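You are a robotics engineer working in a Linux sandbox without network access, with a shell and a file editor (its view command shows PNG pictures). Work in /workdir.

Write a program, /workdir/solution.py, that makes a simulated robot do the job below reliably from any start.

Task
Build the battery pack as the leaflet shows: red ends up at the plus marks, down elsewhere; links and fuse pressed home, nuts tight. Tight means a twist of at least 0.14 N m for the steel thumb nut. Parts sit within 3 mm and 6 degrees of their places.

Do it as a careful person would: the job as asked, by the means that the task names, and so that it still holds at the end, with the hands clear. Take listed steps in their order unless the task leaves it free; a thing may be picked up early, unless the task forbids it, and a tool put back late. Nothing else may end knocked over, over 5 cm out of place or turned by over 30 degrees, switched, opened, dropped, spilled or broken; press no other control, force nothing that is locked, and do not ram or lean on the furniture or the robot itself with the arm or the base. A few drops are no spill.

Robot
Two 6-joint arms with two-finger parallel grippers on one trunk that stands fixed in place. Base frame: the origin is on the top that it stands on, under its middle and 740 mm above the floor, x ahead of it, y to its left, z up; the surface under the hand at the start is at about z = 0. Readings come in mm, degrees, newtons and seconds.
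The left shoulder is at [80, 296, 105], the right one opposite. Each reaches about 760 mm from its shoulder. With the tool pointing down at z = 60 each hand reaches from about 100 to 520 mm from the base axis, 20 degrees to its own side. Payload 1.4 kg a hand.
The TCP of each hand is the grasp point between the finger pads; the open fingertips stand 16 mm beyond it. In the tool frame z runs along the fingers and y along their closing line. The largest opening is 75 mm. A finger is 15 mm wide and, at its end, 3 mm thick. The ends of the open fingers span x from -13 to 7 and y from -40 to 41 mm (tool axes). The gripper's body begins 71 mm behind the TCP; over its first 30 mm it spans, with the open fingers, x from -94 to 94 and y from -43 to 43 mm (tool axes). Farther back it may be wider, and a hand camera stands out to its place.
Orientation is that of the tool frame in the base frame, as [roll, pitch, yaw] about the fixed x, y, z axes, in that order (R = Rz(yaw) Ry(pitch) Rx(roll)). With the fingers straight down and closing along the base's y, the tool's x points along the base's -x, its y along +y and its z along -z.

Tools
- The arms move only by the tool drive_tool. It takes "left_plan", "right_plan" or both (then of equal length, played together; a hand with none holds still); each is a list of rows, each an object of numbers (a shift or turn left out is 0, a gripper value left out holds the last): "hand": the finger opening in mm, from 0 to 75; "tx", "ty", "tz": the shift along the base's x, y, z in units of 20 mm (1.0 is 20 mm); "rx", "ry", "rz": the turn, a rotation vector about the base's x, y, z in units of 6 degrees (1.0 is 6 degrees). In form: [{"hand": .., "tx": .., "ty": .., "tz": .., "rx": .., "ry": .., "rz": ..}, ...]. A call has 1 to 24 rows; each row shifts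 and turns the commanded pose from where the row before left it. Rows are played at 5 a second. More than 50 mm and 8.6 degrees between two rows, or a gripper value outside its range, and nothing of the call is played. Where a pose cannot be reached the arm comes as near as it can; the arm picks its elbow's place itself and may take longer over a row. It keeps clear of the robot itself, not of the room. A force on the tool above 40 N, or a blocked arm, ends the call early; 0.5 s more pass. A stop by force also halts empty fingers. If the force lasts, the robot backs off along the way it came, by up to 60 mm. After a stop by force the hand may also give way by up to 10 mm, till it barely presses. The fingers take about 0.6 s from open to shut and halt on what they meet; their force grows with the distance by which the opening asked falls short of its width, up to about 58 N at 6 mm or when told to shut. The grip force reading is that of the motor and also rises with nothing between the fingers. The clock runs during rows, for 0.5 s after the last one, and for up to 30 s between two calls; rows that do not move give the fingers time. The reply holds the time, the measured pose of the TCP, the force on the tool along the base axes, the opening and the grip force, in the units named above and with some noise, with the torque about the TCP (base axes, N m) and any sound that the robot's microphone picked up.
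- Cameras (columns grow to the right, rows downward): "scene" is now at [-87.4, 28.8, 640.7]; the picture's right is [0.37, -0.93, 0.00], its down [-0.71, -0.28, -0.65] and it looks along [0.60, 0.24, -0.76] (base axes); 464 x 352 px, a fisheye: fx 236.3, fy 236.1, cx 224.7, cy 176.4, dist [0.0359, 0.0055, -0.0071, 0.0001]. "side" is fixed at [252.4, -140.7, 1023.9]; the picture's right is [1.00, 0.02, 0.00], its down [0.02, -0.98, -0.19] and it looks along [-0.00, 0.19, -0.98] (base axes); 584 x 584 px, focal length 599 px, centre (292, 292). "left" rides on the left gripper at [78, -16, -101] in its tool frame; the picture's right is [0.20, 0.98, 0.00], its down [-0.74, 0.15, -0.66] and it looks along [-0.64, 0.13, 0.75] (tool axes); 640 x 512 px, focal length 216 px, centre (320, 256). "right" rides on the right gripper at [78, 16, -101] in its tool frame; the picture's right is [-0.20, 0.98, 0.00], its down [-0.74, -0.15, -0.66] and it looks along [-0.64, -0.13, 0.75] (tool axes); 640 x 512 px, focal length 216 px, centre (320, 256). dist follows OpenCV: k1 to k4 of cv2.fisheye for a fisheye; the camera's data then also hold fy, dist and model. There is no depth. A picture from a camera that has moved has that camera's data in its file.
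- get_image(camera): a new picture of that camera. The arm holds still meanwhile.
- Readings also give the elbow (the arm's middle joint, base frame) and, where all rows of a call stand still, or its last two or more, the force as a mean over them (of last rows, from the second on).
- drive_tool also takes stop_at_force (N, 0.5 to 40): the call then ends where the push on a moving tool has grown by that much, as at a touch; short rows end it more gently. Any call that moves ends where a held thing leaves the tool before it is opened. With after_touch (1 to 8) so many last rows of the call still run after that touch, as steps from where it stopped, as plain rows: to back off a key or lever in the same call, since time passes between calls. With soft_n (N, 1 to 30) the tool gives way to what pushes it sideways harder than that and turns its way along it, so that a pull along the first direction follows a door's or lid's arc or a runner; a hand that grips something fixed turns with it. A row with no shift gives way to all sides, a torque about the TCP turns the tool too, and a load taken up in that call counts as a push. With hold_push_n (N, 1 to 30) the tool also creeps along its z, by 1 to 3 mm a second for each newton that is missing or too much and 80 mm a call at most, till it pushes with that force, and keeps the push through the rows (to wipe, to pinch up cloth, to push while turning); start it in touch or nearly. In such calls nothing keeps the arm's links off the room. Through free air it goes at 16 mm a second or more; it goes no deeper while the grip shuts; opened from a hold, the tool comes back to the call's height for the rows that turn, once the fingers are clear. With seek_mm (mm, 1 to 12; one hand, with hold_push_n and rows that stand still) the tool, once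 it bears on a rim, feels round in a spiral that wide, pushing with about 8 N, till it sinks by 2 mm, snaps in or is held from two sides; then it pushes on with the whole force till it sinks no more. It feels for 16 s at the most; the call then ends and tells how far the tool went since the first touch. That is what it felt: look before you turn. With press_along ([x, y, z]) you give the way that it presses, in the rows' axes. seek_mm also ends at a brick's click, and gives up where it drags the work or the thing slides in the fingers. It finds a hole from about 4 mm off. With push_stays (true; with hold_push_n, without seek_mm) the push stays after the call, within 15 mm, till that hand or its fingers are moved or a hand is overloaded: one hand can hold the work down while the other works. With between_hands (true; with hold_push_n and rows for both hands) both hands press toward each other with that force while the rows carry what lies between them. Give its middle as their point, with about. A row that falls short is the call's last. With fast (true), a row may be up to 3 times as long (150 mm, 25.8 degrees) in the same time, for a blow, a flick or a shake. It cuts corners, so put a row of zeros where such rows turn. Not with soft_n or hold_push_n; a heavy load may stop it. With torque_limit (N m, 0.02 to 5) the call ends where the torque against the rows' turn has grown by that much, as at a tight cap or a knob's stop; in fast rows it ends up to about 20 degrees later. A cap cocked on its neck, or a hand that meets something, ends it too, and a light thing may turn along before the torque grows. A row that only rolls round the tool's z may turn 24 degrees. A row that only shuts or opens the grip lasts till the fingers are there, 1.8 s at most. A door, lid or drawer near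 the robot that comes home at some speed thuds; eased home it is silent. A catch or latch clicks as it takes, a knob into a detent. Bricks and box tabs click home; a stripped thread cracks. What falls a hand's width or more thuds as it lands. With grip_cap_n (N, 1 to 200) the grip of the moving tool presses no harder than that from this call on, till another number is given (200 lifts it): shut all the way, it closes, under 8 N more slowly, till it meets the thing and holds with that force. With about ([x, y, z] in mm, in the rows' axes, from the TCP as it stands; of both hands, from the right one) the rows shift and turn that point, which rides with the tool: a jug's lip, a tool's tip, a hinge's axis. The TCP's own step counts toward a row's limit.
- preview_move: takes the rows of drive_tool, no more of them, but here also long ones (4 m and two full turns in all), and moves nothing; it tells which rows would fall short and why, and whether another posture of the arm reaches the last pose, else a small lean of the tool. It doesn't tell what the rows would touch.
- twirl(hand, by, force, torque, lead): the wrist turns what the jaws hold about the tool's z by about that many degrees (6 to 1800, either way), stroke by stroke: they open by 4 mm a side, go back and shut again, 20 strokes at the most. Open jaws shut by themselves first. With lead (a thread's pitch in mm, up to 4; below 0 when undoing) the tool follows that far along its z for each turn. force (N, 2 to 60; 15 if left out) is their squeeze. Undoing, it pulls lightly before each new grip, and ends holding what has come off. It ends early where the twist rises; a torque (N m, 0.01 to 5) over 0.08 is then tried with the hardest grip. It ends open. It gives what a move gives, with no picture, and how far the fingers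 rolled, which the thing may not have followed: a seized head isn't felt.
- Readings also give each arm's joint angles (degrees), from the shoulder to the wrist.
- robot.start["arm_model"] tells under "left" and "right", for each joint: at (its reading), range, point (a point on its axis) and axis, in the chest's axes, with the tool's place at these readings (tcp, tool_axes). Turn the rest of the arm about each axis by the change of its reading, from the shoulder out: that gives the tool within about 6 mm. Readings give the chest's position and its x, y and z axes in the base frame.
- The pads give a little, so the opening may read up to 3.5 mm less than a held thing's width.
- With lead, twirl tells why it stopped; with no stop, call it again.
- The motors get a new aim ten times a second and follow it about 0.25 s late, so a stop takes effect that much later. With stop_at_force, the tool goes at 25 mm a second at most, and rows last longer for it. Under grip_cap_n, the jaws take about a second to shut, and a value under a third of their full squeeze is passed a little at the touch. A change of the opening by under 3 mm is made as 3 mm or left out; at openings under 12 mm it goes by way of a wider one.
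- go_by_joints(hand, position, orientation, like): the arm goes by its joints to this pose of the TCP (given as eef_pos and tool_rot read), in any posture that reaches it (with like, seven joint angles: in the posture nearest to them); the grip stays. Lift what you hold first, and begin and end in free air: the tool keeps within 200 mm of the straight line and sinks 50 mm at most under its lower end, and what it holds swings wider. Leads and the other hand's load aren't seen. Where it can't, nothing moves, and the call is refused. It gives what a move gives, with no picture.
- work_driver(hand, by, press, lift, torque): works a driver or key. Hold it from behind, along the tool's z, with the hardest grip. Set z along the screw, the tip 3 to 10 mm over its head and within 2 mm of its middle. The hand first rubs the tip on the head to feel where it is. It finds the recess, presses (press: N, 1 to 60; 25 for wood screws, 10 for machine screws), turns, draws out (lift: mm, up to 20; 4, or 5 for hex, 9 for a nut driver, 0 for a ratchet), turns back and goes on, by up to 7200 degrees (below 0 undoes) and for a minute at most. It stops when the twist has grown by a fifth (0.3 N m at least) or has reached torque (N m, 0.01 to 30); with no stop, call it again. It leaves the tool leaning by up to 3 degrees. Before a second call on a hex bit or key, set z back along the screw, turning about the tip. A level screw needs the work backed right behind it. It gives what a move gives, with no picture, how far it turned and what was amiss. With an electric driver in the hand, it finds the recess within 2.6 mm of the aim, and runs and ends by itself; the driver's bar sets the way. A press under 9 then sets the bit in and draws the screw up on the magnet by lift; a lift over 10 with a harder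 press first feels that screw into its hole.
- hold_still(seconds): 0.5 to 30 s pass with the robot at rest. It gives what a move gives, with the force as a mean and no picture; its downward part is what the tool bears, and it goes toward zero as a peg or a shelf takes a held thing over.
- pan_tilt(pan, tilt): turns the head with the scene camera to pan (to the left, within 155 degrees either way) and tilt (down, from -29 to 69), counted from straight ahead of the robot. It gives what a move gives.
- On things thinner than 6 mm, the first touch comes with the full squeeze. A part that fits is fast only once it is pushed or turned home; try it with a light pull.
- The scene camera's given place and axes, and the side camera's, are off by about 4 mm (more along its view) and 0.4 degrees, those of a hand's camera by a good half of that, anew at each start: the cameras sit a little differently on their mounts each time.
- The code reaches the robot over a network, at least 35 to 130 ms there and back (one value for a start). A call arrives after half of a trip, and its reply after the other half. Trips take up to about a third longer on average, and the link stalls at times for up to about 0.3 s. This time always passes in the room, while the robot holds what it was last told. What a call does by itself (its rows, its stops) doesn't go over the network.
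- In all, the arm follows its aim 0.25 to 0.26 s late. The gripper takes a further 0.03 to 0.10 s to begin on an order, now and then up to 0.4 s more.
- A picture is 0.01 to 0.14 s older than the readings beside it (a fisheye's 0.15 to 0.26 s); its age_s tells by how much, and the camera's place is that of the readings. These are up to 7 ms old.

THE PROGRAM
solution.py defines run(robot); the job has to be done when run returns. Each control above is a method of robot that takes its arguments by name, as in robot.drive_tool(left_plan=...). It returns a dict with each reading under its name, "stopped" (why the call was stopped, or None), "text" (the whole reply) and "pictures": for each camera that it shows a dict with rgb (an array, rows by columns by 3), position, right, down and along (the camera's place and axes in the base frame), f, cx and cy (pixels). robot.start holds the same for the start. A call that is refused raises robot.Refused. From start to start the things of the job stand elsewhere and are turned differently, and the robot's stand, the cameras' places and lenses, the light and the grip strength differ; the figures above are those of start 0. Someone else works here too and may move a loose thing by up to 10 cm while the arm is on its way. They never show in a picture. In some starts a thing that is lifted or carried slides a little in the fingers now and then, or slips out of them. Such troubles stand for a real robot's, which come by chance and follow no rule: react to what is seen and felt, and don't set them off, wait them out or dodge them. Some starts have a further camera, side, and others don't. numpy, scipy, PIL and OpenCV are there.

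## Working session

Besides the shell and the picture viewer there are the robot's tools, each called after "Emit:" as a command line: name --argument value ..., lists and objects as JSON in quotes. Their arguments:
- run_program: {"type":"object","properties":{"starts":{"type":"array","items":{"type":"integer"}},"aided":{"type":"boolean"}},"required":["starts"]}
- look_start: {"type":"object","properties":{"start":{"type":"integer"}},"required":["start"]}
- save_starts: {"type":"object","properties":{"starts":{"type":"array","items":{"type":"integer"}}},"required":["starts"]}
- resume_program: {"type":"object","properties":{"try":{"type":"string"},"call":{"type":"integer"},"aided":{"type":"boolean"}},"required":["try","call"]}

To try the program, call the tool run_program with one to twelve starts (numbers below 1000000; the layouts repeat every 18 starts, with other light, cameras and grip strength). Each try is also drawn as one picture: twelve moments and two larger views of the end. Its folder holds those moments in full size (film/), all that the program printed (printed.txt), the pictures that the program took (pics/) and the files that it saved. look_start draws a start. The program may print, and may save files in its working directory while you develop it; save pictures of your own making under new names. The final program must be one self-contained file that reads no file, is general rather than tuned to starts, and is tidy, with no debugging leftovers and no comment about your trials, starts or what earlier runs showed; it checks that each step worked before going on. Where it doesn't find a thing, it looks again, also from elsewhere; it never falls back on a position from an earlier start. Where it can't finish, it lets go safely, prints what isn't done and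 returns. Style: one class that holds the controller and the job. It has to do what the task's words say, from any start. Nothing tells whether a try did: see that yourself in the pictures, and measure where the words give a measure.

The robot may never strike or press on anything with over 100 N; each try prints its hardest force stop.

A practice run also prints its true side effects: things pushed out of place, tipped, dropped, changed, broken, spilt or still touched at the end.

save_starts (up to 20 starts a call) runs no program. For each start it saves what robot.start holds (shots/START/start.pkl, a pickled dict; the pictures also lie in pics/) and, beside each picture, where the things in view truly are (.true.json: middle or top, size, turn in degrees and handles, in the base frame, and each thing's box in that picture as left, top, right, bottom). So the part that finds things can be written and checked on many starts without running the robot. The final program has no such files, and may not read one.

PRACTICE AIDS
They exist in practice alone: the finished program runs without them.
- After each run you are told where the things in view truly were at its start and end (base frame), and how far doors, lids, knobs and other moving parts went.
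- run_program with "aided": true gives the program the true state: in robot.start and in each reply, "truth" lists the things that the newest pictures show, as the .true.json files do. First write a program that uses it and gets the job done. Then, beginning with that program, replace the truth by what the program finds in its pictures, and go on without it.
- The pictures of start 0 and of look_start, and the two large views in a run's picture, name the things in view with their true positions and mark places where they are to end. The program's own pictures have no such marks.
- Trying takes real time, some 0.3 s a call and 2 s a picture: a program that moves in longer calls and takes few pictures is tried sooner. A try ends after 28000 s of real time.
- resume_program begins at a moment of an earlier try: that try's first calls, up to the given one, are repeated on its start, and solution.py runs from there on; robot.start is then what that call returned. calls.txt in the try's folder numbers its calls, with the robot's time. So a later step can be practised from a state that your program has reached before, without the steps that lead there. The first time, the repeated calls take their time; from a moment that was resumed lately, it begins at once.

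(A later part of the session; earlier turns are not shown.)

```bash
cd /workdir && cat src/c_vision.py && cat src/c2_find.py
```

```text
# ---------------------------------------------------------------- pictures

GAMMA = 2.2
VIVID = [CODE[name] for name in ("red", "cell", "orange", "green", "yellow", "fuse")]


def colour_table():
    """The paint that each colour stands for, in steps of 4; -1 where it stands for none.

    The pale underside of the board counts as its green.
    """
    colours = np.stack(np.meshgrid(*[np.arange(2, 256, 4, dtype=np.float32) / 255] * 3, indexing="ij"), -1)
    hue, purity, value = cv2.cvtColor(colours.reshape(-1, 1, 3), cv2.COLOR_RGB2HSV).reshape(-1, 3).T

    def tint(low, high, least_purity, least_value):
        return ((hue - low) % 360 < high - low) & (purity > least_purity) & (value > least_value)

    rules = {"black": (value < 0.19) & (purity * value < 0.03 + 0.2 * value) | (value < 0.15) & (hue > 175),
             "red": tint(-15, 14, 0.35, 0.24), "orange": tint(14, 37, 0.42, 0.26),
             "green": tint(110, 175, 0.4, 0.12) | tint(46, 58, 0.29, 0.33) & (purity < 0.61),
             "yellow": tint(37, 70, 0.5, 0.25),
             "fuse": tint(209, 240, 0.69, 0.4) | tint(214, 240, 0.45, 0.58) | tint(215, 245, 0.72, 0.12),
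             "cell": tint(185, 203.5, 0.56, 0.24),
             "mat": tint(180, 240, 0.27, 0), "white": (purity < 0.27) & (value > 0.71), "plate": purity < 0.27}
    return np.select(list(rules.values()), [CODE[name] for name in rules], -1).astype(np.int8).reshape(64, 64, 64)


COLOUR_TABLE = colour_table()


def classify(colours):
    steps = np.clip(colours / 4, 0, 63).astype(int)
    return COLOUR_TABLE[steps[..., 0], steps[..., 1], steps[..., 2]]


def make_view(picture, frame):
    """A picture with its camera; the frame has x to the right, y down and z along the view."""
    return SimpleNamespace(image=np.asarray(picture["rgb"], np.uint8), frame=frame, gain=np.ones(3),
                           f=picture["f"], centre=np.array([picture["cx"], picture["cy"]]) - 0.5,
                           bend=picture.get("dist") if picture.get("model") == "fisheye" else None, own=[])


def camera_frame(picture):
    return pose(picture["position"], axes(picture["along"], picture["right"]))


def fisheye_radius(view, angle):
    return angle * (1 + sum(k * angle ** (2 * i + 2) for i, k in enumerate(view.bend)))


def pixels(view, points):
    """Pixel places of world points; far outside the picture for what lies behind."""
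    local = (points - view.frame[:3, 3]) @ view.frame[:3, :3]
    if view.bend is None:
        scale = 1 / np.maximum(local[..., 2], 1e-3)
    else:
        off = np.maximum(np.hypot(local[..., 0], local[..., 1]), 1e-6)
        scale = fisheye_radius(view, np.arctan2(off, local[..., 2])) / off
    return view.centre + view.f * local[..., :2] * scale[..., None]


def rays_of(view, places):
    flat = (np.asarray(places, float) - view.centre) / view.f
    if view.bend is not None:
        radius = np.maximum(np.linalg.norm(flat, axis=-1, keepdims=True), 1e-6)
        angle = radius
        for _ in range(5):
            angle = angle * radius / fisheye_radius(view, angle)
        flat = flat * np.tan(np.minimum(angle, 1.5)) / radius
    return unit(np.concatenate([flat, np.ones_like(flat[..., :1])], -1)) @ view.frame[:3, :3].T


def on_level(view, places, height):
    """World points at this height that the pixels show."""
    rays, eye = rays_of(view, places), view.frame[:3, 3]
    return eye + rays * ((height - eye[2]) / np.minimum(rays[..., 2], -1e-3))[..., None]


def in_picture(view, places, border=3):
    size = np.array(view.image.shape[1::-1])
    return ((places > border) & (places < size - 1 - border)).all(-1)


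def sample(image, places):
    places = np.clip(places, -10, 2000).astype(np.float32)
    rows = places.reshape(-1, places.shape[-2], 2)
    found = cv2.remap(image, rows[..., 0], rows[..., 1], cv2.INTER_LINEAR, borderMode=cv2.BORDER_REPLICATE)
    return found.reshape(places.shape[:-1] + image.shape[2:]).astype(np.float32)


def body_edges(form, frame, eye):
    """Edge points of a body, with its rods' outlines as seen from the eye; their directions and paints."""
    points, along, owner = [form.points], [form.along], [form.owner]
    local = apply(inverse(frame), eye)
    for k in np.flatnonzero(form.round & form.bulky):
        low, high = form.low[k], form.high[k]
        centre, radius = (low + high)[:2] / 2, (high[0] - low[0]) / 2
        away = local[:2] - centre
        if not form.solids[k].edges or np.hypot(*away) < 1.2 * radius or high[2] - low[2] < 3:
            continue
        z = np.linspace(low[2] + 1, high[2] - 1, int((high[2] - low[2]) / form.step) + 1)
        for side in (-1, 1):
            a = np.arctan2(away[1], away[0]) + side * np.arccos(radius / np.hypot(*away))
            points.append(np.c_[np.tile(centre + radius * np.array([np.cos(a), np.sin(a)]), (len(z), 1)), z])
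            along.append(np.tile(UP, (len(z), 1)))
            owner.append(np.full(len(z), k))
    return apply(frame, np.vstack(points)), np.vstack(along) @ frame[:3, :3].T, form.paint[np.concatenate(owner)]


def seen_edges(view, bodies, others):
    """The edges of the bodies that the view should show, with the paints on both sides."""
    eye = view.frame[:3, 3]
    found = [body_edges(form, frame, eye) for form, frame in bodies]
    points, along, own = (np.concatenate(column) for column in zip(*found))
    body = np.concatenate([np.full(len(f[0]), k) for k, f in enumerate(found)])
    at = pixels(view, points)
    run = pixels(view, points + 0.2 * along) - at
    length = np.linalg.norm(run, axis=1) * 5 * np.linalg.norm(points - eye, axis=1) / view.f
    keep = in_picture(view, at, 5) & (length > 0.15)
    points, at, run, body, own = (x[keep] for x in (points, at, run, body, own))
    normal = unit(run[:, ::-1] * (1, -1))
    everything = list(bodies) + list(others) + view.own
    steps = np.array([0.0, -1.0, 1.0, -2.5, 2.5])
    reach, paint, which = (x.reshape(5, -1) for x in trace(
        everything, eye, rays_of(view, at + steps[:, None, None] * normal).reshape(-1, 3)))
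    depth = np.linalg.norm(points - eye, axis=1)
    hand = which >= len(bodies) + len(others)
    keep = (reach[0] > depth - 0.6) & (paint[1] != paint[2]) & ~(hand & (reach < depth + 3)).any(0)
    keep &= (reach[1:3] > depth - 12).all(0) & (which[1:3] == body).any(0)
    keep &= np.linalg.norm(PALETTE[paint[2]] - PALETTE[paint[1]], axis=1) > 30
    clean = (paint[1] == paint[3]) & (paint[2] == paint[4])
    facing = np.where((which[1] == body) & ((paint[1] == own) | (paint[2] != own) | (which[2] != body)), 1, -1)
    return SimpleNamespace(points=points[keep], normal=normal[keep], before=paint[1][keep], after=paint[2][keep],
                           clean=clean[keep], facing=facing[keep])


def edge_strength(image, view, edges, at, gap):
    """How like the expected change of paint the picture is across these places: 0 to 1."""
    before, after = (sample(image, at + s * gap * edges.normal) / view.gain for s in (-1, 1))
    want = PALETTE[edges.after] - PALETTE[edges.before]
    change = after - before
    share = (change * want).sum(-1) / (want ** 2).sum(-1)
    agreement = share * np.linalg.norm(want, axis=-1) / (np.linalg.norm(change, axis=-1) + 4)
    return np.clip(2 * share, 0, 1) * np.clip(agreement, 0, 1) ** 2


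def measure_edges(view, edges, at, span):
    """Offsets in pixels from these places to the edges in the picture, and their weights.

    A vivid paint is known by its hue, whatever lies beside it; steel mirrors its surroundings, so
    any contrast counts there; elsewhere the colour has to change as the two paints say.
    """
    steps = np.arange(-span - 1.5, span + 1.6, 0.5)
    line = at[:, None] + steps[:, None] * edges.normal[:, None]
    beside = 0.7 * edges.normal[:, None, ::-1] * (1, -1)
    colours = (sample(view.image, line + beside) + sample(view.image, line - beside)) / (2 * view.gain)
    want = PALETTE[edges.after] - PALETTE[edges.before]
    size = np.linalg.norm(want, axis=1)[:, None]
    change = (colours[:, 4:] + colours[:, 3:-1] - colours[:, 1:-3] - colours[:, :-4]) / 2
    wide = colours[:, 6:] - colours[:, :-6]
    slope = np.einsum("nkc,nc->nk", change, want) / size ** 2
    likeness = np.clip(np.einsum("nkc,nc->nk", wide, want) / size / (np.linalg.norm(wide, axis=2) + 4), 0, 1) ** 2
    own = np.where(edges.facing > 0, edges.before, edges.after)
    vivid = np.isin(own, VIVID)
    shiny = (own == CODE["steel"]) & (edges.before + edges.after - own != CODE["black"])
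    if vivid.any() or shiny.any():
        inside = (classify(colours) == own[:, None]).astype(float)
        drop = (inside[:, :-6] + inside[:, 1:-5] - inside[:, 6:] - inside[:, 5:-1]) * edges.facing[:, None]
        likeness[vivid], likeness[shiny] = np.clip(drop[vivid], 0.6 * likeness[vivid] ** 2, 1), 0.45
        slope[vivid | shiny] = np.linalg.norm(change[vivid | shiny], axis=2) / 110
    inner = slope[:, 1:-1]
    peak = (inner >= slope[:, :-2]) & (inner > slope[:, 2:])
    nearness = np.exp(-0.5 * (steps[3:-3] / (0.8 * span)) ** 2)
    merit = peak * np.sqrt(np.clip(inner, 0, 0.8)) * likeness * nearness
    best, row = merit.argmax(1), np.arange(len(at))
    weight = (merit[row, best] > 0) * np.clip(4 * inner[row, best] - 0.3, 0, 1) * likeness[row, best]
    # The lens blurs light, not picture values: the edge itself is placed in linear light.
    window = colours[row[:, None], np.clip(best[:, None] + np.arange(-1, 8), 0, len(steps) - 1)]
    light = (np.maximum(window, 0) / 100) ** GAMMA
    rise = np.diff(np.einsum("nkc,nc->nk", light, light[:, -2] - light[:, 1]), axis=1)
    rise = np.maximum(rise - 0.3 * rise.max(1, keepdims=True), 0) + 1e-9
    offset = steps[3:-3][best] + rise @ np.arange(-1.75, 2, 0.5) / rise.sum(1)
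    return offset, weight * np.clip(size[:, 0] / 90, 0.3, 1) * np.where(edges.clean, 1, 0.3)


def steady_gain(gain, earlier):
    """A picture's colour gain with the cast that its camera usually has."""
    cast = np.median([other / other[1] for other in earlier], axis=0)
    return cast * np.mean(gain / cast)


def balance(view, edges):
    """Sets the picture's colour gain from the plate beside its edges."""
    at = pixels(view, edges.points)
    found = [sample(view.image, at[side == CODE["plate"]] + 4 * s * edges.normal[side == CODE["plate"]])
             for s, side in ((-1, edges.before), (1, edges.after)) if (side == CODE["plate"]).sum() > 15]
    if found:
        view.gain = np.maximum(np.percentile(np.vstack(found), 60, axis=0) / PAINT["plate"], 0.2)


def edge_slopes(view, edges, points, frame):
    """How far each edge moves across itself, in pixels, per mm and degree that the frame moves."""
    at = pixels(view, points)
    push = np.stack([((pixels(view, points + 0.1 * frame[:3, k]) - at) * edges.normal).sum(1) * 10
                     for k in range(3)], 1)
    return at, np.hstack([push, np.radians(np.cross(apply(inverse(frame), points), push))])


def align(views, bodies, others, frame, cover, spans, start=None, worth=np.inf):
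    """Moves a frame that carries the bodies until their edges lie on those in the views.

    The covariance gives the doubt in the frame's six freedoms, in its own axes. Blur may also swell
    or shrink the bodies a little, and a view's edges count for worth independent ones at the most.
    The result holds the new frame, its covariance and the share of the expected edges that was found.
    """
    prior = np.eye(7) / 0.5 ** 2
    prior[:6, :6] = inverse(cover)
    now, known, score, count = frame if start is None else start, prior, 0.0, 0
    for span in spans:
        carry = now @ inverse(frame)
        placed = [(form, carry @ place) for form, place in bodies]
        rows = []
        for view in views:
            edges = seen_edges(view, placed, others)
            if len(edges.points):
                at, slopes = edge_slopes(view, edges, edges.points, now)
                offset, weight = measure_edges(view, edges, at, span)
                rows.append((np.c_[slopes, edges.facing], offset, weight, weight / (1 + weight.sum() / worth),
                             np.where(edges.clean, 1, 0.3)))
        if not rows:
            break
        slopes, offset, weight, say, due = (np.concatenate(column) for column in zip(*rows))
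        drift, step = np.r_[twist(inverse(frame) @ now), 0], np.zeros(7)
        for scale in np.geomspace(0.7 * span, max(0.45, 0.15 * span), 6):
            left = offset - slopes @ step
            trust = say / (1 + (left / scale) ** 2) ** 2 / (1.5 * scale) ** 2
            known = prior + (slopes.T * trust) @ slopes
            step = np.linalg.solve(known, slopes.T @ (trust * offset) - prior @ drift)
        now = now @ untwist(step[:6])
        good = np.clip(4 * weight, 0, 1) * np.exp(-0.5 * ((offset - slopes @ step) / 0.8) ** 2)
        score, count = (good * due).sum() / due.sum(), due.sum()
    return SimpleNamespace(frame=now, cover=inverse(known)[:6, :6], score=score, count=count)


def best_shift(view, bodies, others, frame, steps, blur):
    """The frame moved by the one of these twists that best lays the bodies' edges on the picture."""
    edges = seen_edges(view, bodies, others)
    if len(edges.points) < 5:
        return frame
    few = np.linspace(0, len(edges.points) - 1, min(350, len(edges.points))).astype(int)
    edges = SimpleNamespace(**{name: value[few] for name, value in vars(edges).items()})
    local = apply(inverse(frame), edges.points)
    turns = Rotation.from_rotvec(steps[:, 3:], degrees=True).as_matrix()
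    at = pixels(view, apply(frame, np.einsum("hij,nj->hni", turns, local) + steps[:, None, :3]))
    strength = edge_strength(cv2.GaussianBlur(view.image, (0, 0), 0.5 * blur), view, edges, at, blur)
    return frame @ untwist(steps[strength.mean(1).argmax()])


def grid(*ranges):
    """All twists with each freedom in (-limit, limit); a range is (limit, count) or 0."""
    return np.array(list(itertools.product(*[np.linspace(-r[0], r[0], r[1]) if r else [0.0] for r in ranges])))


def fixture_in(view, landmarks):
    """Searches a wide view, given in the base frame, for the fixture standing on the table."""
    frame, table = shift(320), [(TABLE, shift(320))]
    for steps, blur in ((grid((120, 21), (270, 46), 0, 0, 0, (8, 5)), 2.5),
                        (grid((10, 7), (10, 7), 0, 0, 0, (3, 7)), 1.5)):
        frame = best_shift(view, [(form, frame) for form, _ in landmarks], table, frame, steps, blur)
    bodies = [(form, frame) for form, _ in landmarks]
    balance(view, seen_edges(view, bodies, table))
    found = align([view], bodies, table, frame, doubt(8, 8, 6, 0.5, 0.5, 3), (3, 2, 2))
    found.frame = pose(found.frame[:3, 3] * (1, 1, 0), axes(UP, found.frame[:3, 0]))
    return found


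def register(view, tool, mount, riders, landmarks, others, cover):
    """The pose of a hand's tool at which the landmarks lie where its camera's view shows them."""
    riders = [(form, inverse(tool) @ frame) for form, frame in riders]

    def put(frame):
< truncated lines 284-529 >
... (1, 0.1, 0))[:, :2]
                area = area + np.sqrt(1 + np.abs(np.linalg.det(across.transpose(0, 2, 1) @ across)))
    return np.hstack(merits).mean(1) * (area / area.max()) ** (0 if SHAPES[kind].round.all() else 0.25)


def set_down(form, frame, count=1):
    """The pose raised or lowered so that the part stands on the nearest levels of the workplace."""
    lowest = apply(frame, form.points)[:, 2].min() - 0.15
    return [moved(frame, (0, 0, level - lowest))
            for level in sorted(LEVELS, key=lambda level: abs(level - lowest))[:count]]


def poses_by_paint(kind, seed, proofs, flat, random):
    """Likely poses of a coloured part: its ways to lie at the seed are jostled, and the best live on."""
    form = SHAPES[kind]
    middle, size = pose(middle_of(form)), np.max(form.most - form.least)
    frames = pose(seed) @ ways_to_lie(kind, 15) @ pose(-LOOKS[kind].anchor)
    if flat:
        frames = np.array([low for frame in frames if np.abs(frame[2, :3]).max() > 0.99
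                           for low in set_down(form, frame, 2)])
    frames = frames @ middle
    spread = np.array([2 + 0.15 * size, 2 + 0.15 * size, 0, 0, 0, 8] if flat else [2 + 0.1 * size] * 2 + [3, 8, 8, 8])
    for scale, survivors in zip(np.geomspace(1, 0.1, 9), (36, 24, 16, 12, 10, 8, 8, 6, 6)):
        count = 800 // len(frames) + 1
        moves = scale * spread * random.normal(size=(count, 6)) * (random.random((count, 6)) < 0.6)
        moves[0] = 0
        tries = np.repeat(frames[:, None], count, 1)
        tries[..., :3, :3] = Rotation.from_rotvec(moves[:, 3:], degrees=True).as_matrix() @ tries[..., :3, :3]
        tries[..., :3, 3] += moves[:, :3]
        merit = agreement(kind, proofs, tries.reshape(-1, 4, 4) @ inverse(middle), 0.5 + 0.05 * scale * size)
        merit, kept = merit.reshape(len(frames), -1), []
        for k in np.argsort(-merit.max(1)):
            frame = tries[k, merit[k].argmax()]
            alike = [abs(frame[2, 3] - other[2, 3]) < 3.5 and apart(frame, other)[1] < 22 for other in kept]
            if len(kept) < survivors and not any(alike) and merit[k].max() > merit.max() - 0.3 * scale - 0.08:
                kept.append(frame)
        frames = np.array(kept)
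    return list(frames @ inverse(middle)) if merit.max() > 0.45 else []


def poses_by_edges(kind, seed, views, others):
    """Likely poses of a steel part: where, lying flat near the seed, its edges meet most contrast."""
    form, steps, found = SHAPES[kind], grid((13.5, 19), (13.5, 19), 0), []
    floor = PLATE_TOP if distance_to(FIXTURE[0], np.array([[seed[0], seed[1], 8.0]]))[0] < 0 else 0.0
    below = seed[2] - trace(others, seed, -UP[None])[0][0]
    for level, way in itertools.product([floor] * int(seed[2] < 40) + [below] * int(below > 21), ways_to_lie(kind, 24)):
        frame = pose(seed) @ way @ pose(-LOOKS[kind].anchor)
        frame, contrast = moved(frame, (level + 0.15 - apply(frame, form.points)[:, 2].min()) * UP), []
        for view in views:
            edges = seen_edges(view, [(form, frame)], others)
            if len(edges.points):
                slope = sample(view.slope, pixels(view, edges.points + steps[:, None]))
                contrast.append(np.minimum(np.abs((slope * edges.normal).sum(2)), 0.07))
        if contrast:
            merit = np.hstack(contrast).mean(1)
            found.append((merit.max(), moved(frame, steps[merit.argmax()])))
    found = [frame for merit, frame in sorted(found, key=lambda entry: -entry[0]) if merit > 0.02]
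    return [frame for k, frame in enumerate(found) if k < 3 or abs(frame[2, 2]) > 0.9]


def overlap(kind, frame, views, others):
    """How well the part's paints and those in the views cover each other: 0 to 1."""
    form = SHAPES[kind]
    counts = {paint: np.zeros(2) for paint in probes(kind)}
    for view in views:
        at = pixels(view, apply(frame, form.points))
        margin = 0.12 * np.ptp(at, axis=0).max() + 1
        low = np.maximum(at.min(0) - margin, 0)
        high = np.minimum(at.max(0) + margin, np.array(view.image.shape[1::-1]) - 1)
        if (high - low).min() < 3:
            continue
        step = int(np.sqrt(np.prod(high - low) / 1500)) + 1
        places = np.dstack(np.meshgrid(*[np.arange(int(a), int(b), step) for a, b in zip(low, high)])).reshape(-1, 2)
        _, due, which = trace([(form, frame)] + others + view.own, view.frame[:3, 3], rays_of(view, places))
        seen, weight = paint_map(view)[places[:, 1], places[:, 0]], min(1, 500 / len(places))
        for paint in counts:
            steel = paint == CODE["steel"]
            own = (which == 0) & (due == paint)
            shown = np.isin(seen, [CODE["plate"], CODE["white"]] if steel else paint)
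            stray = shown & (due != paint) & (due == CODE["mat"] if steel else PALETTE[due].sum(1) > 200)
            counts[paint] += weight * np.array([(own & shown).sum(), own.sum() + 0.5 * stray.sum()])
    return np.mean([hit / (total + 3) for hit, total in counts.values()])


def merit_of(kind, edges, paint):
    """How good a fit is, from its edges and its paint. Steel is hardly known by its colour."""
    return np.average([edges, paint], weights=(4 if kind == "nut" else 1, 1))


def views_of(point, radius, views, bodies, count):
    """The views that best show a ball about a point: near, whole, unhidden and from different sides."""
    ranked, ball = [], point + radius * np.vstack([np.zeros(3), np.eye(3)[:2], -np.eye(3)[:2]])
    for view in views:
        ways = ball - view.frame[:3, 3]
        ranges, inside = np.linalg.norm(ways, axis=1), in_picture(view, pixels(view, ball), 5)
        if inside[0]:
            shown = inside & (trace(bodies + view.own, view.frame[:3, 3], unit(ways))[0] > ranges - 12 - radius / 2)
            cost = (ways[0] @ view.frame[:3, 2] + 2 * ranges[0]) * (3 - 2 * shown.mean() + 0.3 * (not view.sure))
            ranked += [[cost, unit(ways[0]), view]] * bool(shown.any())
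    chosen = []
    while ranked and len(chosen) < count:
        _, way, view = ranked.pop(int(np.argmin([entry[0] for entry in ranked])))
        chosen.append(view)
        for entry in ranked:
            entry[0] *= 1 + 0.6 * np.exp(-np.sum((entry[1] - way) ** 2) / 0.3 ** 2)
    return chosen


def level_doubt(frame, across, height, tilt, heading):
    """Covariance, in a body's own axes, of doubts that are given in the world's."""
    return carry_cover(doubt(across, across, height, tilt, tilt, heading), pose(rotation=frame[:3, :3]))


def laid_flat(kind, frame):
    """The pose made level, if the part is near to resting on a level surface; else None."""
    form = SHAPES[kind]
    for rest in LOOKS[kind].rests:
        up = rest[2, :3] * (np.sign(rest[2, :3] @ frame[2, :3]) if abs(rest[2, 2]) < 0.01 or kind == "spacer" else 1)
        if form.round.all() and abs(rest[2, 2]) < 0.01:
            up = unit(frame[2, :3] * (1, 1, 0))
        if np.abs(rest[2, :3]).max() > 0.99 and up @ frame[2, :3] > np.cos(np.radians(LOOKS[kind].slack)):
            middle, lean = apply(frame, middle_of(form)), np.cross(frame[:3, :3] @ up, UP)
            level = pose(middle, turn(unit(lean) * np.degrees(np.arcsin(np.linalg.norm(lean))))) @ pose(-middle) @ frame
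            flat = set_down(form, level)[0]
            return flat if apart(flat, level)[0] < 5 else None
    return None


def fit_resting(kind, frame, views, others, spans, flat):
    """Fits a part that lies about to the views: flat on a level, or else in any pose."""
    form = SHAPES[kind]
    cover = level_doubt(frame, 4, 0.15, 0.15, 8) if flat else doubt(4, 8)
    found = align(views, [(form, frame)], others, frame, cover, spans)
    found.flat, found.overlap = flat, overlap(kind, found.frame, views, others)
    found.merit = merit_of(kind, found.score, found.overlap) + (0.03 if flat else -0.08 * (kind in ("spacer", "nut")))
    return found


def likely_pose(kind, frame, cover, views, others, random):
    """The pose, within about this doubt, at which the views best show a part."""
    def scatter(count):
        return random.multivariate_normal(np.zeros(6), cover, count) * random.uniform(0.2, 2, (count, 1))

    if kind in ("nut", "spacer"):
        return best_shift(views[0], [(SHAPES[kind], frame)], others, frame, scatter(500) / 2, 1.5)
    screens = [body for body in others if body[0] is not TABLE and body[0] is not FIXTURE[0]]
    proofs = [evidence(view, screens, LOOKS[kind].paint) for view in views]
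    for steps in (scatter(900), scatter(150) / 5):
        tries = frame @ untwist(steps)
        frame = tries[agreement(kind, proofs, tries, 1.0).argmax()]
    return frame


def refit(kind, frame, doubts, views, others, random, guesses=()):
    """Fits a part to views within the first doubt.

    If it clearly fits better within one of the later, wider doubts, near one of the guessed poses or as one
    of its twins, that fit is taken.
    """
    def fit_from(middle, cover, start, handicap):
        spans = (4, 3, 2, 2) if start is None else (7, 5, 4, 3, 2, 2)
        fit = align(views, [(SHAPES[kind], middle)], others, middle, cover, spans, start, 12)
        fit.merit, fit.far = merit_of(kind, fit.score, overlap(kind, fit.frame, views, others)), handicap > 0
        fit.good = (fit.count >= 12 + 18 * (handicap > 0.08) and fit.score > 0.15
                    and fit.merit > max(0.37, 3.5 * handicap))
        fit.good = fit.good or fit.count > 200 and fit.score > 0.32 + handicap
        fit.absent = fit.count >= 35 and fit.merit < (0.12 if kind == "fuse" else 0.24)
        fit.rank = fit.merit + fit.good - handicap
        return fit

    fits = [fit_from(frame, doubts[0], None, 0)]
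    for cover, handicap, enough in zip(doubts[1:], (0.08, 0.16), (0.9, 0.55)):
        if max(fit.merit for fit in fits) < enough:
            fits.append(fit_from(frame, cover, likely_pose(kind, frame, cover, views, others, random), handicap))
    if fits[0].merit < 0.75:
        fits += [fit_from(guess, doubts[1] / 8, None, 0.08) for guess in guesses]
    best = max(fits[:2] + [fit for fit in fits[2:] if fit.good], key=lambda fit: fit.rank)
    twins = [fit_from(best.frame @ twin, doubt(0.7, 2), None, 0.12) for twin in TWINS.get(kind, []) if best.merit < 0.8]
    enough = best.merit + (0.25 if kind == "fuse" else 0.12)
    return max([best] + [fit for fit in twins if fit.good and fit.merit > enough], key=lambda fit: fit.merit)


def best_fit(kind, frames, views, others, spans, allowed):
    """The best of the fits from these poses, each also tried flat; None if there is none."""
    form, fits = SHAPES[kind], []
    for frame in frames:
        fits.append(fit_resting(kind, frame, views, others, spans, False))
        flat = laid_flat(kind, frame if np.abs(frame[2, :3]).max() > 0.9999 else fits[-1].frame)
        if flat is not None:
            fits.append(fit_resting(kind, flat, views, others, spans[1:], True))
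    fits = [fit for fit in fits if fit.count > 25 and fit.overlap > 0.33 and allowed(apply(fit.frame, middle_of(form)))
            and -2.5 < clearance(apply(fit.frame, form.points)[None], np.zeros(len(form.points)), others)[0] < 9]
    return max(fits, key=lambda fit: fit.merit, default=None)


def search(kind, views, bodies, others, free, misgiving, wanted, random):
    """Up to so many parts of a kind, beside the known bodies, that the views show.

    free tells where a part can be, and misgiving how much less a fit counts there.
    """
    proofs, form, found = [evidence(view, bodies, LOOKS[kind].paint) for view in views], SHAPES[kind], []

    def vacant(point):
        return free(point) and all(distance_to(form, apply(inverse(fit.frame), [point]))[0] > 3 for fit in found)

    for seed in itertools.islice(seeds(kind, proofs, vacant), wanted + 10):
        known = others + [(form, fit.frame) for fit in found]
        best = views_of(seed, min(35, np.max(form.most - form.least) / 2), views, known, 4)
        if len(best) < 2:
            continue
        near, fit = [proof for proof in proofs if id(proof.view) in map(id, best)], None
        if kind == "nut":
            fit = best_fit(kind, poses_by_edges(kind, seed, best[:3], known), best, known, (3, 2, 2), vacant)
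        for flat in (True, False):
            if kind != "nut" and (fit is None or fit.merit < 0.85):
                frames = poses_by_paint(kind, seed, near, flat, random)
                frames = sorted(frames, key=lambda frame: -overlap(kind, frame, best[:3], known))[:2]
                frames += [frame @ twin for frame in frames[:1] for twin in TWINS.get(kind, [])]
                other = best_fit(kind, frames, best, known, (5, 4, 3, 2, 2), vacant)
                fit = other if fit is None or other is not None and other.merit > fit.merit else fit
        if fit is not None and fit.merit > {"nut": 0.56, "spacer": 0.55}.get(kind, 0.45):
            fit.misgiving = misgiving(apply(fit.frame, middle_of(form))) + 0.11 * (kind == "spacer" and not fit.flat)
            fit.merit -= fit.misgiving
            found.append(fit)
        if sum(fit.merit > 0.7 for fit in found) >= wanted:
            break
    return sorted(found, key=lambda fit: -fit.merit)[:wanted]


def plus_marks(views, bodies):
    """For each seat, whether the views show a red plus mark beside it."""
    marks = np.array([(np.sign(x) * MARK_X, y, BASE_TOP + 0.1) for x, y in SEATS])
    points, votes = (marks[:, None] + grid((2.6, 2), (2.6, 2), 0)).reshape(-1, 3), 0.0
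    for view in views:
        at, ways = pixels(view, points), points - view.frame[:3, 3]
        ranges, colours = np.linalg.norm(ways, axis=1), sample(view.image, at) / view.gain
        shown = in_picture(view, at) & (trace(bodies + view.own, view.frame[:3, 3], unit(ways))[0] > ranges - 2)
        votes = votes + view.sure * shown * (0.8 * colours[:, 0] - colours[:, 1]) / ranges ** 2
    return list(votes.reshape(len(SEATS), -1).sum(1) > 0)


def leaflet_in(views):
    """The pose of the leaflet's stand, from the line where its paper meets the mat; None if unseen."""
    x, y = np.meshgrid(np.arange(136.0, 216, 2), np.arange(-300.0, 301, 10))
    points, paper = np.stack([x, y, 0 * x], -1), np.zeros(x.shape)
    for view in views:
        at = pixels(view, points)
        shown = in_picture(view, at)
        column, row = np.where(shown[..., None], np.round(at), 0).astype(int).transpose(2, 0, 1)
        seen = paint_map(view)[row, column]
        paper += shown * (np.isin(seen, [CODE["white"], CODE["plate"]]) * 1.0 - (seen == CODE["mat"]))
    paper = np.clip(paper, -2, 2)
    tries = [(foot, slope, middle) for foot in range(142, 205, 2) for slope in np.linspace(-0.12, 0.12, 17)
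             for middle in range(-80, 81, 10)]
    merit = [(paper * (np.abs(y - middle) < 210) * (x > foot - slope * (y - middle))).sum()
             for foot, slope, middle in tries]
    foot, slope, middle = tries[int(np.argmax(merit))]
    return shift(foot - 1, middle) @ spin(z=np.degrees(slope)) @ spin(y=14) if max(merit) > 300 else None
```

```bash
cd /workdir && sed -n 1,135p src/c2_find.py; cat t45.py
```

```text
# ---------------------------------------------------------------- finding parts

WORK_LOW, WORK_HIGH = np.array([-390.0, -560, 0]), np.array([300.0, 580, 125])
LEVELS = (0.0, PLATE_TOP, 18.0, 22.0, SHOULDER + 8, SHOULDER + 23.6)
SIDEWAYS, UPSIDE_DOWN, UPRIGHT = spin(x=90), spin(x=180), np.eye(4)
LEANING = [spin(x=52), spin(x=130), spin(y=28) @ SIDEWAYS, spin(y=-28) @ SIDEWAYS]
# Poses in which a part fills nearly the same room.
TWINS = {"link": [shift(z=5) @ spin(x=angle) @ shift(z=-5) for angle in (90, 180, 270)],
         "fuse": [shift(z=11.1) @ UPSIDE_DOWN], "board": [spin(z=180)]}


def looks(paint, anchor, size, rests, slack):
    """How a kind is searched for: the paint, place and size of a telling blob, and its ways to lie.

    A part that seems within slack degrees of lying flat is also tried flat.
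    """
    return SimpleNamespace(paint=paint, anchor=np.array(anchor, float), size=size, rests=rests, slack=slack)


LOOKS = {"holder": looks("white", (0, 0, 6), (35, 150), [UPRIGHT], 8),
         "board": looks("green", (0, 0, 2), (20, 120), [UPRIGHT, UPSIDE_DOWN, spin(y=25), spin(y=-25)], 8),
         "cell": looks("red", (0, 0, 60), (5, 26), [UPRIGHT, SIDEWAYS, UPSIDE_DOWN], 15),
         "link": looks("orange", (0, 0, 4), (9, 45), [SIDEWAYS, UPSIDE_DOWN, UPRIGHT] + LEANING, 15),
         "fuse": looks("fuse", (0, 0, 4), (6, 24), [SIDEWAYS, UPSIDE_DOWN] + LEANING, 20),
         "spacer": looks("black", (0, 0, 7), (7, 20), [UPRIGHT, SIDEWAYS], 25),
         "nut": looks("steel", (0, 0, 9), (7, 26), [UPRIGHT, SIDEWAYS, UPSIDE_DOWN], 20)}


def middle_of(form):
    return (form.least + form.most) / 2


def ways_to_lie(kind, step):
    upright_rod = [SHAPES[kind].round.all() and abs(rest[2, 2]) > 0.99 for rest in LOOKS[kind].rests]
    return np.array([spin(z=heading) @ rest for rest, any_heading in zip(LOOKS[kind].rests, upright_rod)
                     for heading in ([0] if any_heading else range(0, 360, step))])


def paint_map(view):
    """The paint of each pixel; the view also gets the slope of its brightness."""
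    if not hasattr(view, "paints"):
        colours = view.image / view.gain.astype(np.float32)
        view.paints = classify(colours)
        level = cv2.GaussianBlur(np.log(colours[..., 0] + colours[..., 1] + 30), (0, 0), 0.9)
        view.slope = np.dstack(np.gradient(level)[::-1])
    return view.paints


def corners(solid):
    if not solid.round:
        return np.array(list(itertools.product(*zip(solid.low, solid.high))))
    ring = np.exp(2j * np.pi * np.arange(10) / 10) * (solid.high[0] - solid.low[0]) / 1.92
    middle = (solid.low + solid.high) / 2
    return np.vstack([np.c_[middle[0] + ring.real, middle[1] + ring.imag, np.full(10, z)]
                      for z in (solid.low[2], solid.high[2])])


def known_map(view, bodies, paint):
    """Where the bodies cover the view: their range in each pixel, and the pixels that may have this paint."""
    reach, explained = np.full(view.image.shape[:2], 1e5, np.float32), np.zeros(view.image.shape[:2], np.uint8)
    kin = {"black": ("black", "pit", "shade", "hand", "fins", "white", "green"), "white": ("white", "paper"),
           "steel": tuple(PAINT), "red": ("red", "orange"), "orange": ("red", "orange")}.get(paint, (paint,))
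    eye, drawn = view.frame[:3, 3], []
    for form, frame in bodies:
        for solid in form.solids:
            points = apply(frame, corners(solid))
            if ((points - eye) @ view.frame[:3, 2]).min() > 8:
                hull = cv2.convexHull(np.round(pixels(view, points)).astype(np.int32))
                drawn.append((np.linalg.norm(points.mean(0) - eye), hull, solid.paint))
    for distance, hull, own in sorted(drawn, key=lambda entry: -entry[0]):
        cv2.fillConvexPoly(reach, hull, float(distance))
        if own in kin:
            cv2.fillConvexPoly(explained, hull, 1)
    return reach, cv2.dilate(explained, np.ones((5, 5) if paint == "steel" else (3, 3))) > 0


def steel_map(view):
    """Pixels that may show steel: grey ones on the mat and uneven ones on the smooth plate."""
    places = np.dstack(np.meshgrid(*map(np.arange, view.image.shape[1::-1])))
    plate, inner, outer = FIXTURE[0], True, False
    for height in (0, PLATE_TOP):
        off = (np.abs(on_level(view, places, height) - middle_of(plate))
               - (plate.most - plate.least) / 2)[..., :2].max(2)
        inner, outer = (off < -3) & inner | (height == 0), (off < 2.5) | outer
    grey = np.isin(paint_map(view), [CODE["plate"], CODE["white"]])
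    return grey & np.where(inner, np.linalg.norm(view.slope, axis=2) > 0.028, ~outer)


def evidence(view, bodies, paint):
    """The blobs of a paint that no known body explains, as a map and as a list of centres and sizes."""
    reach, explained = known_map(view, bodies + view.own, paint)
    mask = ((steel_map(view) if paint == "steel" else paint_map(view) == CODE[paint]) & ~explained).astype(np.uint8)
    if paint in ("steel", "green", "white"):
        mask = cv2.morphologyEx(mask, cv2.MORPH_CLOSE, np.ones((7, 7)))
    outlines = [line for line in cv2.findContours(mask, cv2.RETR_EXTERNAL, cv2.CHAIN_APPROX_SIMPLE)[0]
                if cv2.contourArea(line) > 4]
    filled = cv2.drawContours(np.zeros_like(mask), outlines, -1, 1, cv2.FILLED)
    moments = [cv2.moments(line) for line in outlines]
    return SimpleNamespace(view=view, reach=reach, explained=explained, gaps={},
                           depth=cv2.distanceTransform(filled, cv2.DIST_L2, 3),
                           blobs=[(m["m10"] / m["m00"], m["m01"] / m["m00"], m["m00"] ** 0.5 + 1) for m in moments])


def lookup(proof, points):
    """Rows and columns of world points in a view, and whether the view should show them."""
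    view = proof.view
    at = pixels(view, points)
    shown = in_picture(view, at, 1)
    column, row = np.moveaxis(np.where(shown[..., None], np.round(at), 0).astype(int), -1, 0)
    return row, column, shown & (proof.reach[row, column] > np.linalg.norm(points - view.frame[:3, 3], axis=-1) - 6)


def seeds(kind, proofs, free):
    """Places, best first, at which the rays through a kind's blobs meet in several views."""
    heights, lines, (least, most) = np.arange(2.0, WORK_HIGH[2], 2), [], LOOKS[kind].size
    for proof in proofs:
        view = proof.view
        for x, y, size in proof.blobs:
            line = on_level(view, np.tile((x, y), (len(heights), 1)), heights)
            depth = (line - view.frame[:3, 3]) @ view.frame[:3, 2]
            fits = (size * depth > least * view.f) & (size * depth < 1.4 * most * view.f)
            fits &= ((line > WORK_LOW) & (line < WORK_HIGH)).all(1)
            if kind == "nut":
                fits &= (heights < 36) | (heights > SHOULDER + 8) & (np.abs(line[:, :2]) < (35, 85)).all(1)
            if fits.any():
                lines.append(np.where(fits[:, None], line, 1e4))
    if not lines:
        return
    lines = np.array(lines)
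    votes, hits, chances = np.zeros((3,) + lines.shape[:2])
    for proof in proofs:
        row, column, shown = lookup(proof, lines)
        depth = proof.depth[row, column]
"""python t45.py run ck kind first-last ... : detect from saved looks"""
from lk import *
from ck import ck,todo,desc
def redo(run,call,kind,pics):
    b=ck(run,call)
    for a in b.arms.values(): a.part=None
    b.parts=[p for p in b.parts if not (p.kind==kind and p.hand)]
    views=[get(run,k) for k in pics]; m=len(b.parts); t=time.process_time()
    b.detect(views,[kind],rechecked=True)
    print(run,len(pics),[(apply(p.frame,middle_of(p.form)).round(1),int(np.degrees(np.arccos(np.clip(p.frame[2,2],-1,1)))),p.frame[:2,1].round(2),p.flat,p.doubtful) for p in b.parts[m:]],'%.0fs'%(time.process_time()-t))
    return b
if __name__=='__main__':
    for r in sys.argv[4:]:
        a,z=map(int,r.split('-')); b=redo(sys.argv[1],int(sys.argv[2]),sys.argv[3],range(a,z+1))
```

```bash
cd /workdir && cat src/e2_look.py; grep -n "board" src/b2_things.py
```

```text
    # ------------------------------------------------------------ taking pictures

    def find_fixture(self):
        """Finds the fixture with the head's camera; this sets the world frame."""
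        for pan, tilt in ((0, 60), (-20, 55), (20, 55), (0, 45)):
            self.note(self.robot.pan_tilt(pan=pan, tilt=tilt))
            picture = self.robot.get_image(camera="scene")["pictures"]["scene"]
            found = fixture_in(make_view(picture, camera_frame(picture)), self.landmarks())
            if found.score > 0.35:
                self.world = found.frame
                return
        raise Setback("the fixture is not in sight")

    def hand_bodies(self, hand):
        """A gripper and what it holds, as bodies in the world."""
        tool, part = self.tool(hand), self.arms[hand].part
        held = [] if part is None else [(part.form, tool @ part.in_hand)]
        return [(gripper_shape(round(self.arms[hand].width)), tool)] + held

    def look(self, hand):
        """Takes a picture and works out from the fixture in it where the hand truly is."""
        arm = self.arms[hand]
        reply = self.robot.get_image(camera=hand)
        picture, self.snaps = reply["pictures"][hand], self.snaps + ("heard: snap" in reply["text"])
        arm.read = camera_frame(picture) @ inverse(arm.given_mount)
        arm.q, arm.nudge = joints_for(hand, arm.read), None
        view = make_view(picture, np.eye(4))
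        view.hand, view.gain = hand, np.median(arm.gains[-9:], axis=0) if arm.gains else np.full(3, 0.85)
        slopes = flaw_slopes(hand, arm.q[None], arm.flaws)[1][0]
        cover = slopes @ arm.flaw_cover @ slopes.T + doubt(0.8, 0.15)
        others = self.scenery() + self.resting() + self.hand_bodies(OTHER[hand])
        found = register(view, self.tool(hand), arm.mount, self.hand_bodies(hand), self.landmarks(), others, cover)
        view.cover, view.sure = found.cover, found.sure
        if found.sure:
            arm.gains.append(view.gain)
            view.gain = steady_gain(view.gain, arm.gains)
            if found.usual:
                arm.sightings.append((arm.q, self.world @ found.frame, inverse(found.cover + doubt(0.35, 0.07))))
                arm.flaws, arm.flaw_cover = fit_flaws(hand, arm.sightings[-150:], arm.flaws)
            arm.nudge = arm.q, twist(inverse(self.tool(hand)) @ found.frame)
        view.tool, view.width = self.tool(hand), arm.width
        view.frame, view.own = view.tool @ arm.mount, [self.hand_bodies(each)[0] for each in HANDS]
        return view

    def viewpoint(self, hand, point, distance, unlike=(), width=OPEN):
        """A posture from which the camera sees the point, unlike the given directions; or None."""
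        arm, cameras, ways = self.arms[hand], [], []
        aim = pose(rotation=axes(arm.mount[:3, :3].T @ (-0.3, 0, 1), (1, 0, 0)))
        for heading, lean, roll in itertools.product(range(0, 360, 30), (12, 30, 48, 66), range(0, 360, 30)):
            way = turn((0, 0, heading)) @ turn((0, lean, 0)) @ UP
            cameras.append(pose(point + distance * way, axes(-way, (1, 0, 0))) @ spin(z=roll))
            ways.append(way)
        q, ways = self.postures(hand, np.array(cameras) @ inverse(arm.mount @ aim)), np.array(ways)
        cost = np.linalg.norm(q - arm.q, axis=1) / 60 + np.abs(q[:, 5]) / 60 + np.abs(q[:, 4] - 90) / 50
        cost -= 2 * ways[:, 2]
        usable = (joint_room(q, width) > 4) & (trace(self.hand_bodies(OTHER[hand])[:1], point, ways)[2] < 0)
        for other in unlike:
            likeness = np.exp(-np.sum((ways - other) ** 2, axis=1) / 0.45 ** 2)
            cost, usable = cost + 4 * likeness, usable & (likeness < 0.7)
        order = [k for k in np.argsort(cost) if usable[k]]
        bodies = self.obstacles()
        for first in range(0, len(order), 20):
            some = order[first:first + 20]
            hidden = trace(bodies[:len(bodies) - (not self.surveyed)], point, ways[some])[0]
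            good = (self.gaps(hand, q[some], width, bodies) > 15) & ((hidden > distance) | (hidden < 12))
            if good.any():
                return q[some[good.argmax()]]
        return None

    def look_at(self, hand, point, distance, unlike=()):
        """Goes to see a point, from farther off if need be; returns the view or None."""
        width = None if self.arms[hand].part or self.arms[hand].width > OPEN - 3 else OPEN
        for extra in (0, 50, 110, 190):
            goal = self.viewpoint(hand, np.array(point, float), distance + extra, unlike,
                                  width or self.arms[hand].width)
            if goal is not None:
                self.travel(hand, goal, width)
                return self.look(hand)
        return None

    def outlooks(self, hand, spots):
        """Free postures of a hand over the table, and how well its camera sees each spot from them."""
        arm, other, count = self.arms[hand], self.arms[OTHER[hand]], 2500
        places = self.random.uniform((-290, -440, 105), (200, 440, 190), (count, 3))
        leans = self.random.normal(size=(count, 3)) * (17, 17, 0)
        tools = np.array([pose(at, turn(lean) @ turn((0, 180, 0)) @ turn((0, 0, self.random.uniform(-180, 180))))
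                          for at, lean in zip(places, leans)])
        q, bodies = self.postures(hand, tools), self.obstacles()
        good = np.flatnonzero(joint_room(q, OPEN) > 4)[:300]
        good = good[self.gaps(hand, q[good], OPEN, bodies) > 15]
        balls, radii = self.balls(hand, q[good], OPEN)
        theirs, their_radii = self.balls(OTHER[hand], other.q[None], other.width)
        qualities, screens = [], self.scenery()[1:] + self.resting()
        for tool, own in zip(tools[good], balls):
            camera = tool @ arm.mount
            ranges, rays = np.linalg.norm(spots - camera[:3, 3], axis=1), unit(spots - camera[:3, 3])
            local = rays @ camera[:3, :3]
            quality = np.clip((380 - ranges) / 170, 0, 1) * np.clip(-2.2 * rays[:, 2] - 0.7, 0, 1)
            quality *= (np.abs(local[:, :2]) < local[:, 2:] * (1.25, 1.0)).all(1)
            some = np.flatnonzero(quality)
            centres, sizes = np.vstack([own, theirs[0]]) - camera[:3, 3], np.r_[radii, their_radii] + 3
            along = rays[some] @ centres.T
            hidden = (along > sizes) & (along < ranges[some, None]) & ((centres ** 2).sum(1) - along ** 2 < sizes ** 2)
            quality[some] *= ~hidden.any(1) & (trace(screens, camera[:3, 3], rays[some])[0] > ranges[some] - 15)
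            qualities.append(quality)
        return q[good], np.reshape(qualities, (len(good), len(spots)))

    def survey(self, count, about=None):
        """So many pictures that together show the workplace best, or the part of it about a point."""
        spots = grid((300, 21), (480, 33), 0) + (0, 0, 15)
        spots = spots[[self.free_place(spot + (0, 0, 110)) for spot in spots]]
        if about is None:
            interest = 1 / (1 + (distance_to(FIXTURE[0], spots) / 150) ** 4)
        else:
            interest = np.exp(-np.sum((spots - about)[:, :2] ** 2, axis=1) / 130 ** 2)
        for hand in HANDS:
            self.park(hand)
        offers = {hand: self.outlooks(hand, spots) for hand in HANDS}
        chosen, seen, views = {hand: [] for hand in HANDS}, np.zeros(len(spots)), []
        for _ in range(count):
            gains = {hand: np.r_[offers[hand][1] @ (interest * 0.45 ** seen), 0] for hand in HANDS}
            hand = max(HANDS, key=lambda hand: gains[hand].max())
            if gains[hand].max() > 0:
                q, quality = (column[gains[hand].argmax()] for column in offers[hand])
                chosen[hand].append((q, quality @ (distance_to(self.base, spots) < 100)))
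                seen += quality
                quality[:] = 0
        for hand, arm in self.arms.items():
            for width in itertools.islice(itertools.cycle((OPEN, 44, OPEN, 20)), len(chosen[hand])):
                costs = [np.linalg.norm(q - arm.q) - 20 * landmarks * (not arm.sightings)
                         for q, landmarks in chosen[hand]]
                with contextlib.suppress(Setback):
                    self.travel(hand, chosen[hand].pop(int(np.argmin(costs)))[0], OPEN if self.surveyed else width)
                    views.append(self.look(hand))
            self.park(hand)
        return views

    def calibrate(self, hand, views):
        """Finds from the fingers in these views how the camera truly sits on the gripper."""
        arm = self.arms[hand]
        views = [view for view in views if view.hand == hand]
        mount = fit_mount(views, moved(arm.mount, arm.flaws[24:27]))
        change, arm.mount, arm.nudge = arm.mount @ inverse(mount), mount, None
        arm.sightings = [(q, tool @ change, weight) for q, tool, weight in arm.sightings]
        arm.flaws, arm.flaw_cover = fit_flaws(hand, arm.sightings, arm.flaws)
        for view in views:
            view.own = [(form, frame @ change) for form, frame in view.own]
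            view.gain = steady_gain(view.gain, arm.gains + [view.gain])

    def free_place(self, point):
        """Whether a loose part can be at this point: before the leaflet and inside nothing known."""
        local = apply(inverse(self.leaflet), point)
        behind = local[0] > 0 and abs(local[1]) < 215
        on_robot = point[2] > 35 and distance_to(STAND, apply(self.world, [point]))[0] < 25
        return not behind and not on_robot and clearance(point[None, None], np.zeros(1), self.obstacles())[0] > 0.8

    def misgiving(self, point):
        """How much less a part is believed to be at a point, for the picks that failed there."""
        return 0.07 * min(4, sum(np.linalg.norm(point - miss) < 15 for miss in self.misses))

    def detect(self, views, kinds, rechecked=False):
        """Adds the parts that are missing from the model and that these views show."""
        for kind in kinds:
            missing = NEEDED[kind] - sum(part.kind == kind for part in self.parts)
            if missing > 0:
                bodies = self.landmarks()[:1] + self.landmarks()[2:] + [(form, np.eye(4)) for form in FITTINGS]
                bodies += [(LEAFLET, self.leaflet @ shift(z=-2))] * (kind == "nut")
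                others = self.landmarks() + self.scenery() + self.resting()
                fits = search(kind, views, bodies + self.resting(), others, self.free_place, self.misgiving,
                              missing, self.random)
                self.parts += [SimpleNamespace(kind=kind, form=SHAPES[kind], frame=fit.frame, flat=fit.flat,
                                               doubtful=fit.misgiving > 0.1, rechecked=rechecked, hand=None,
                                               place=None, regrips=0, slid=False, misjudged=False) for fit in fits]
53:    "board": shape([box(20, 82, (0, 1.6), "green", 1), box(4, (FUSE_Y - 10, FUSE_Y + 10), (1.6, 9.6), "black"),
65:        "board": SimpleNamespace(rise=24, entry=8.5, bite=1.8, pushes=(6, 12), lean=36),
69:NEEDED = {"cell": 8, "holder": 1, "link": 4, "spacer": 2, "board": 1, "nut": 2, "fuse": 1}
```

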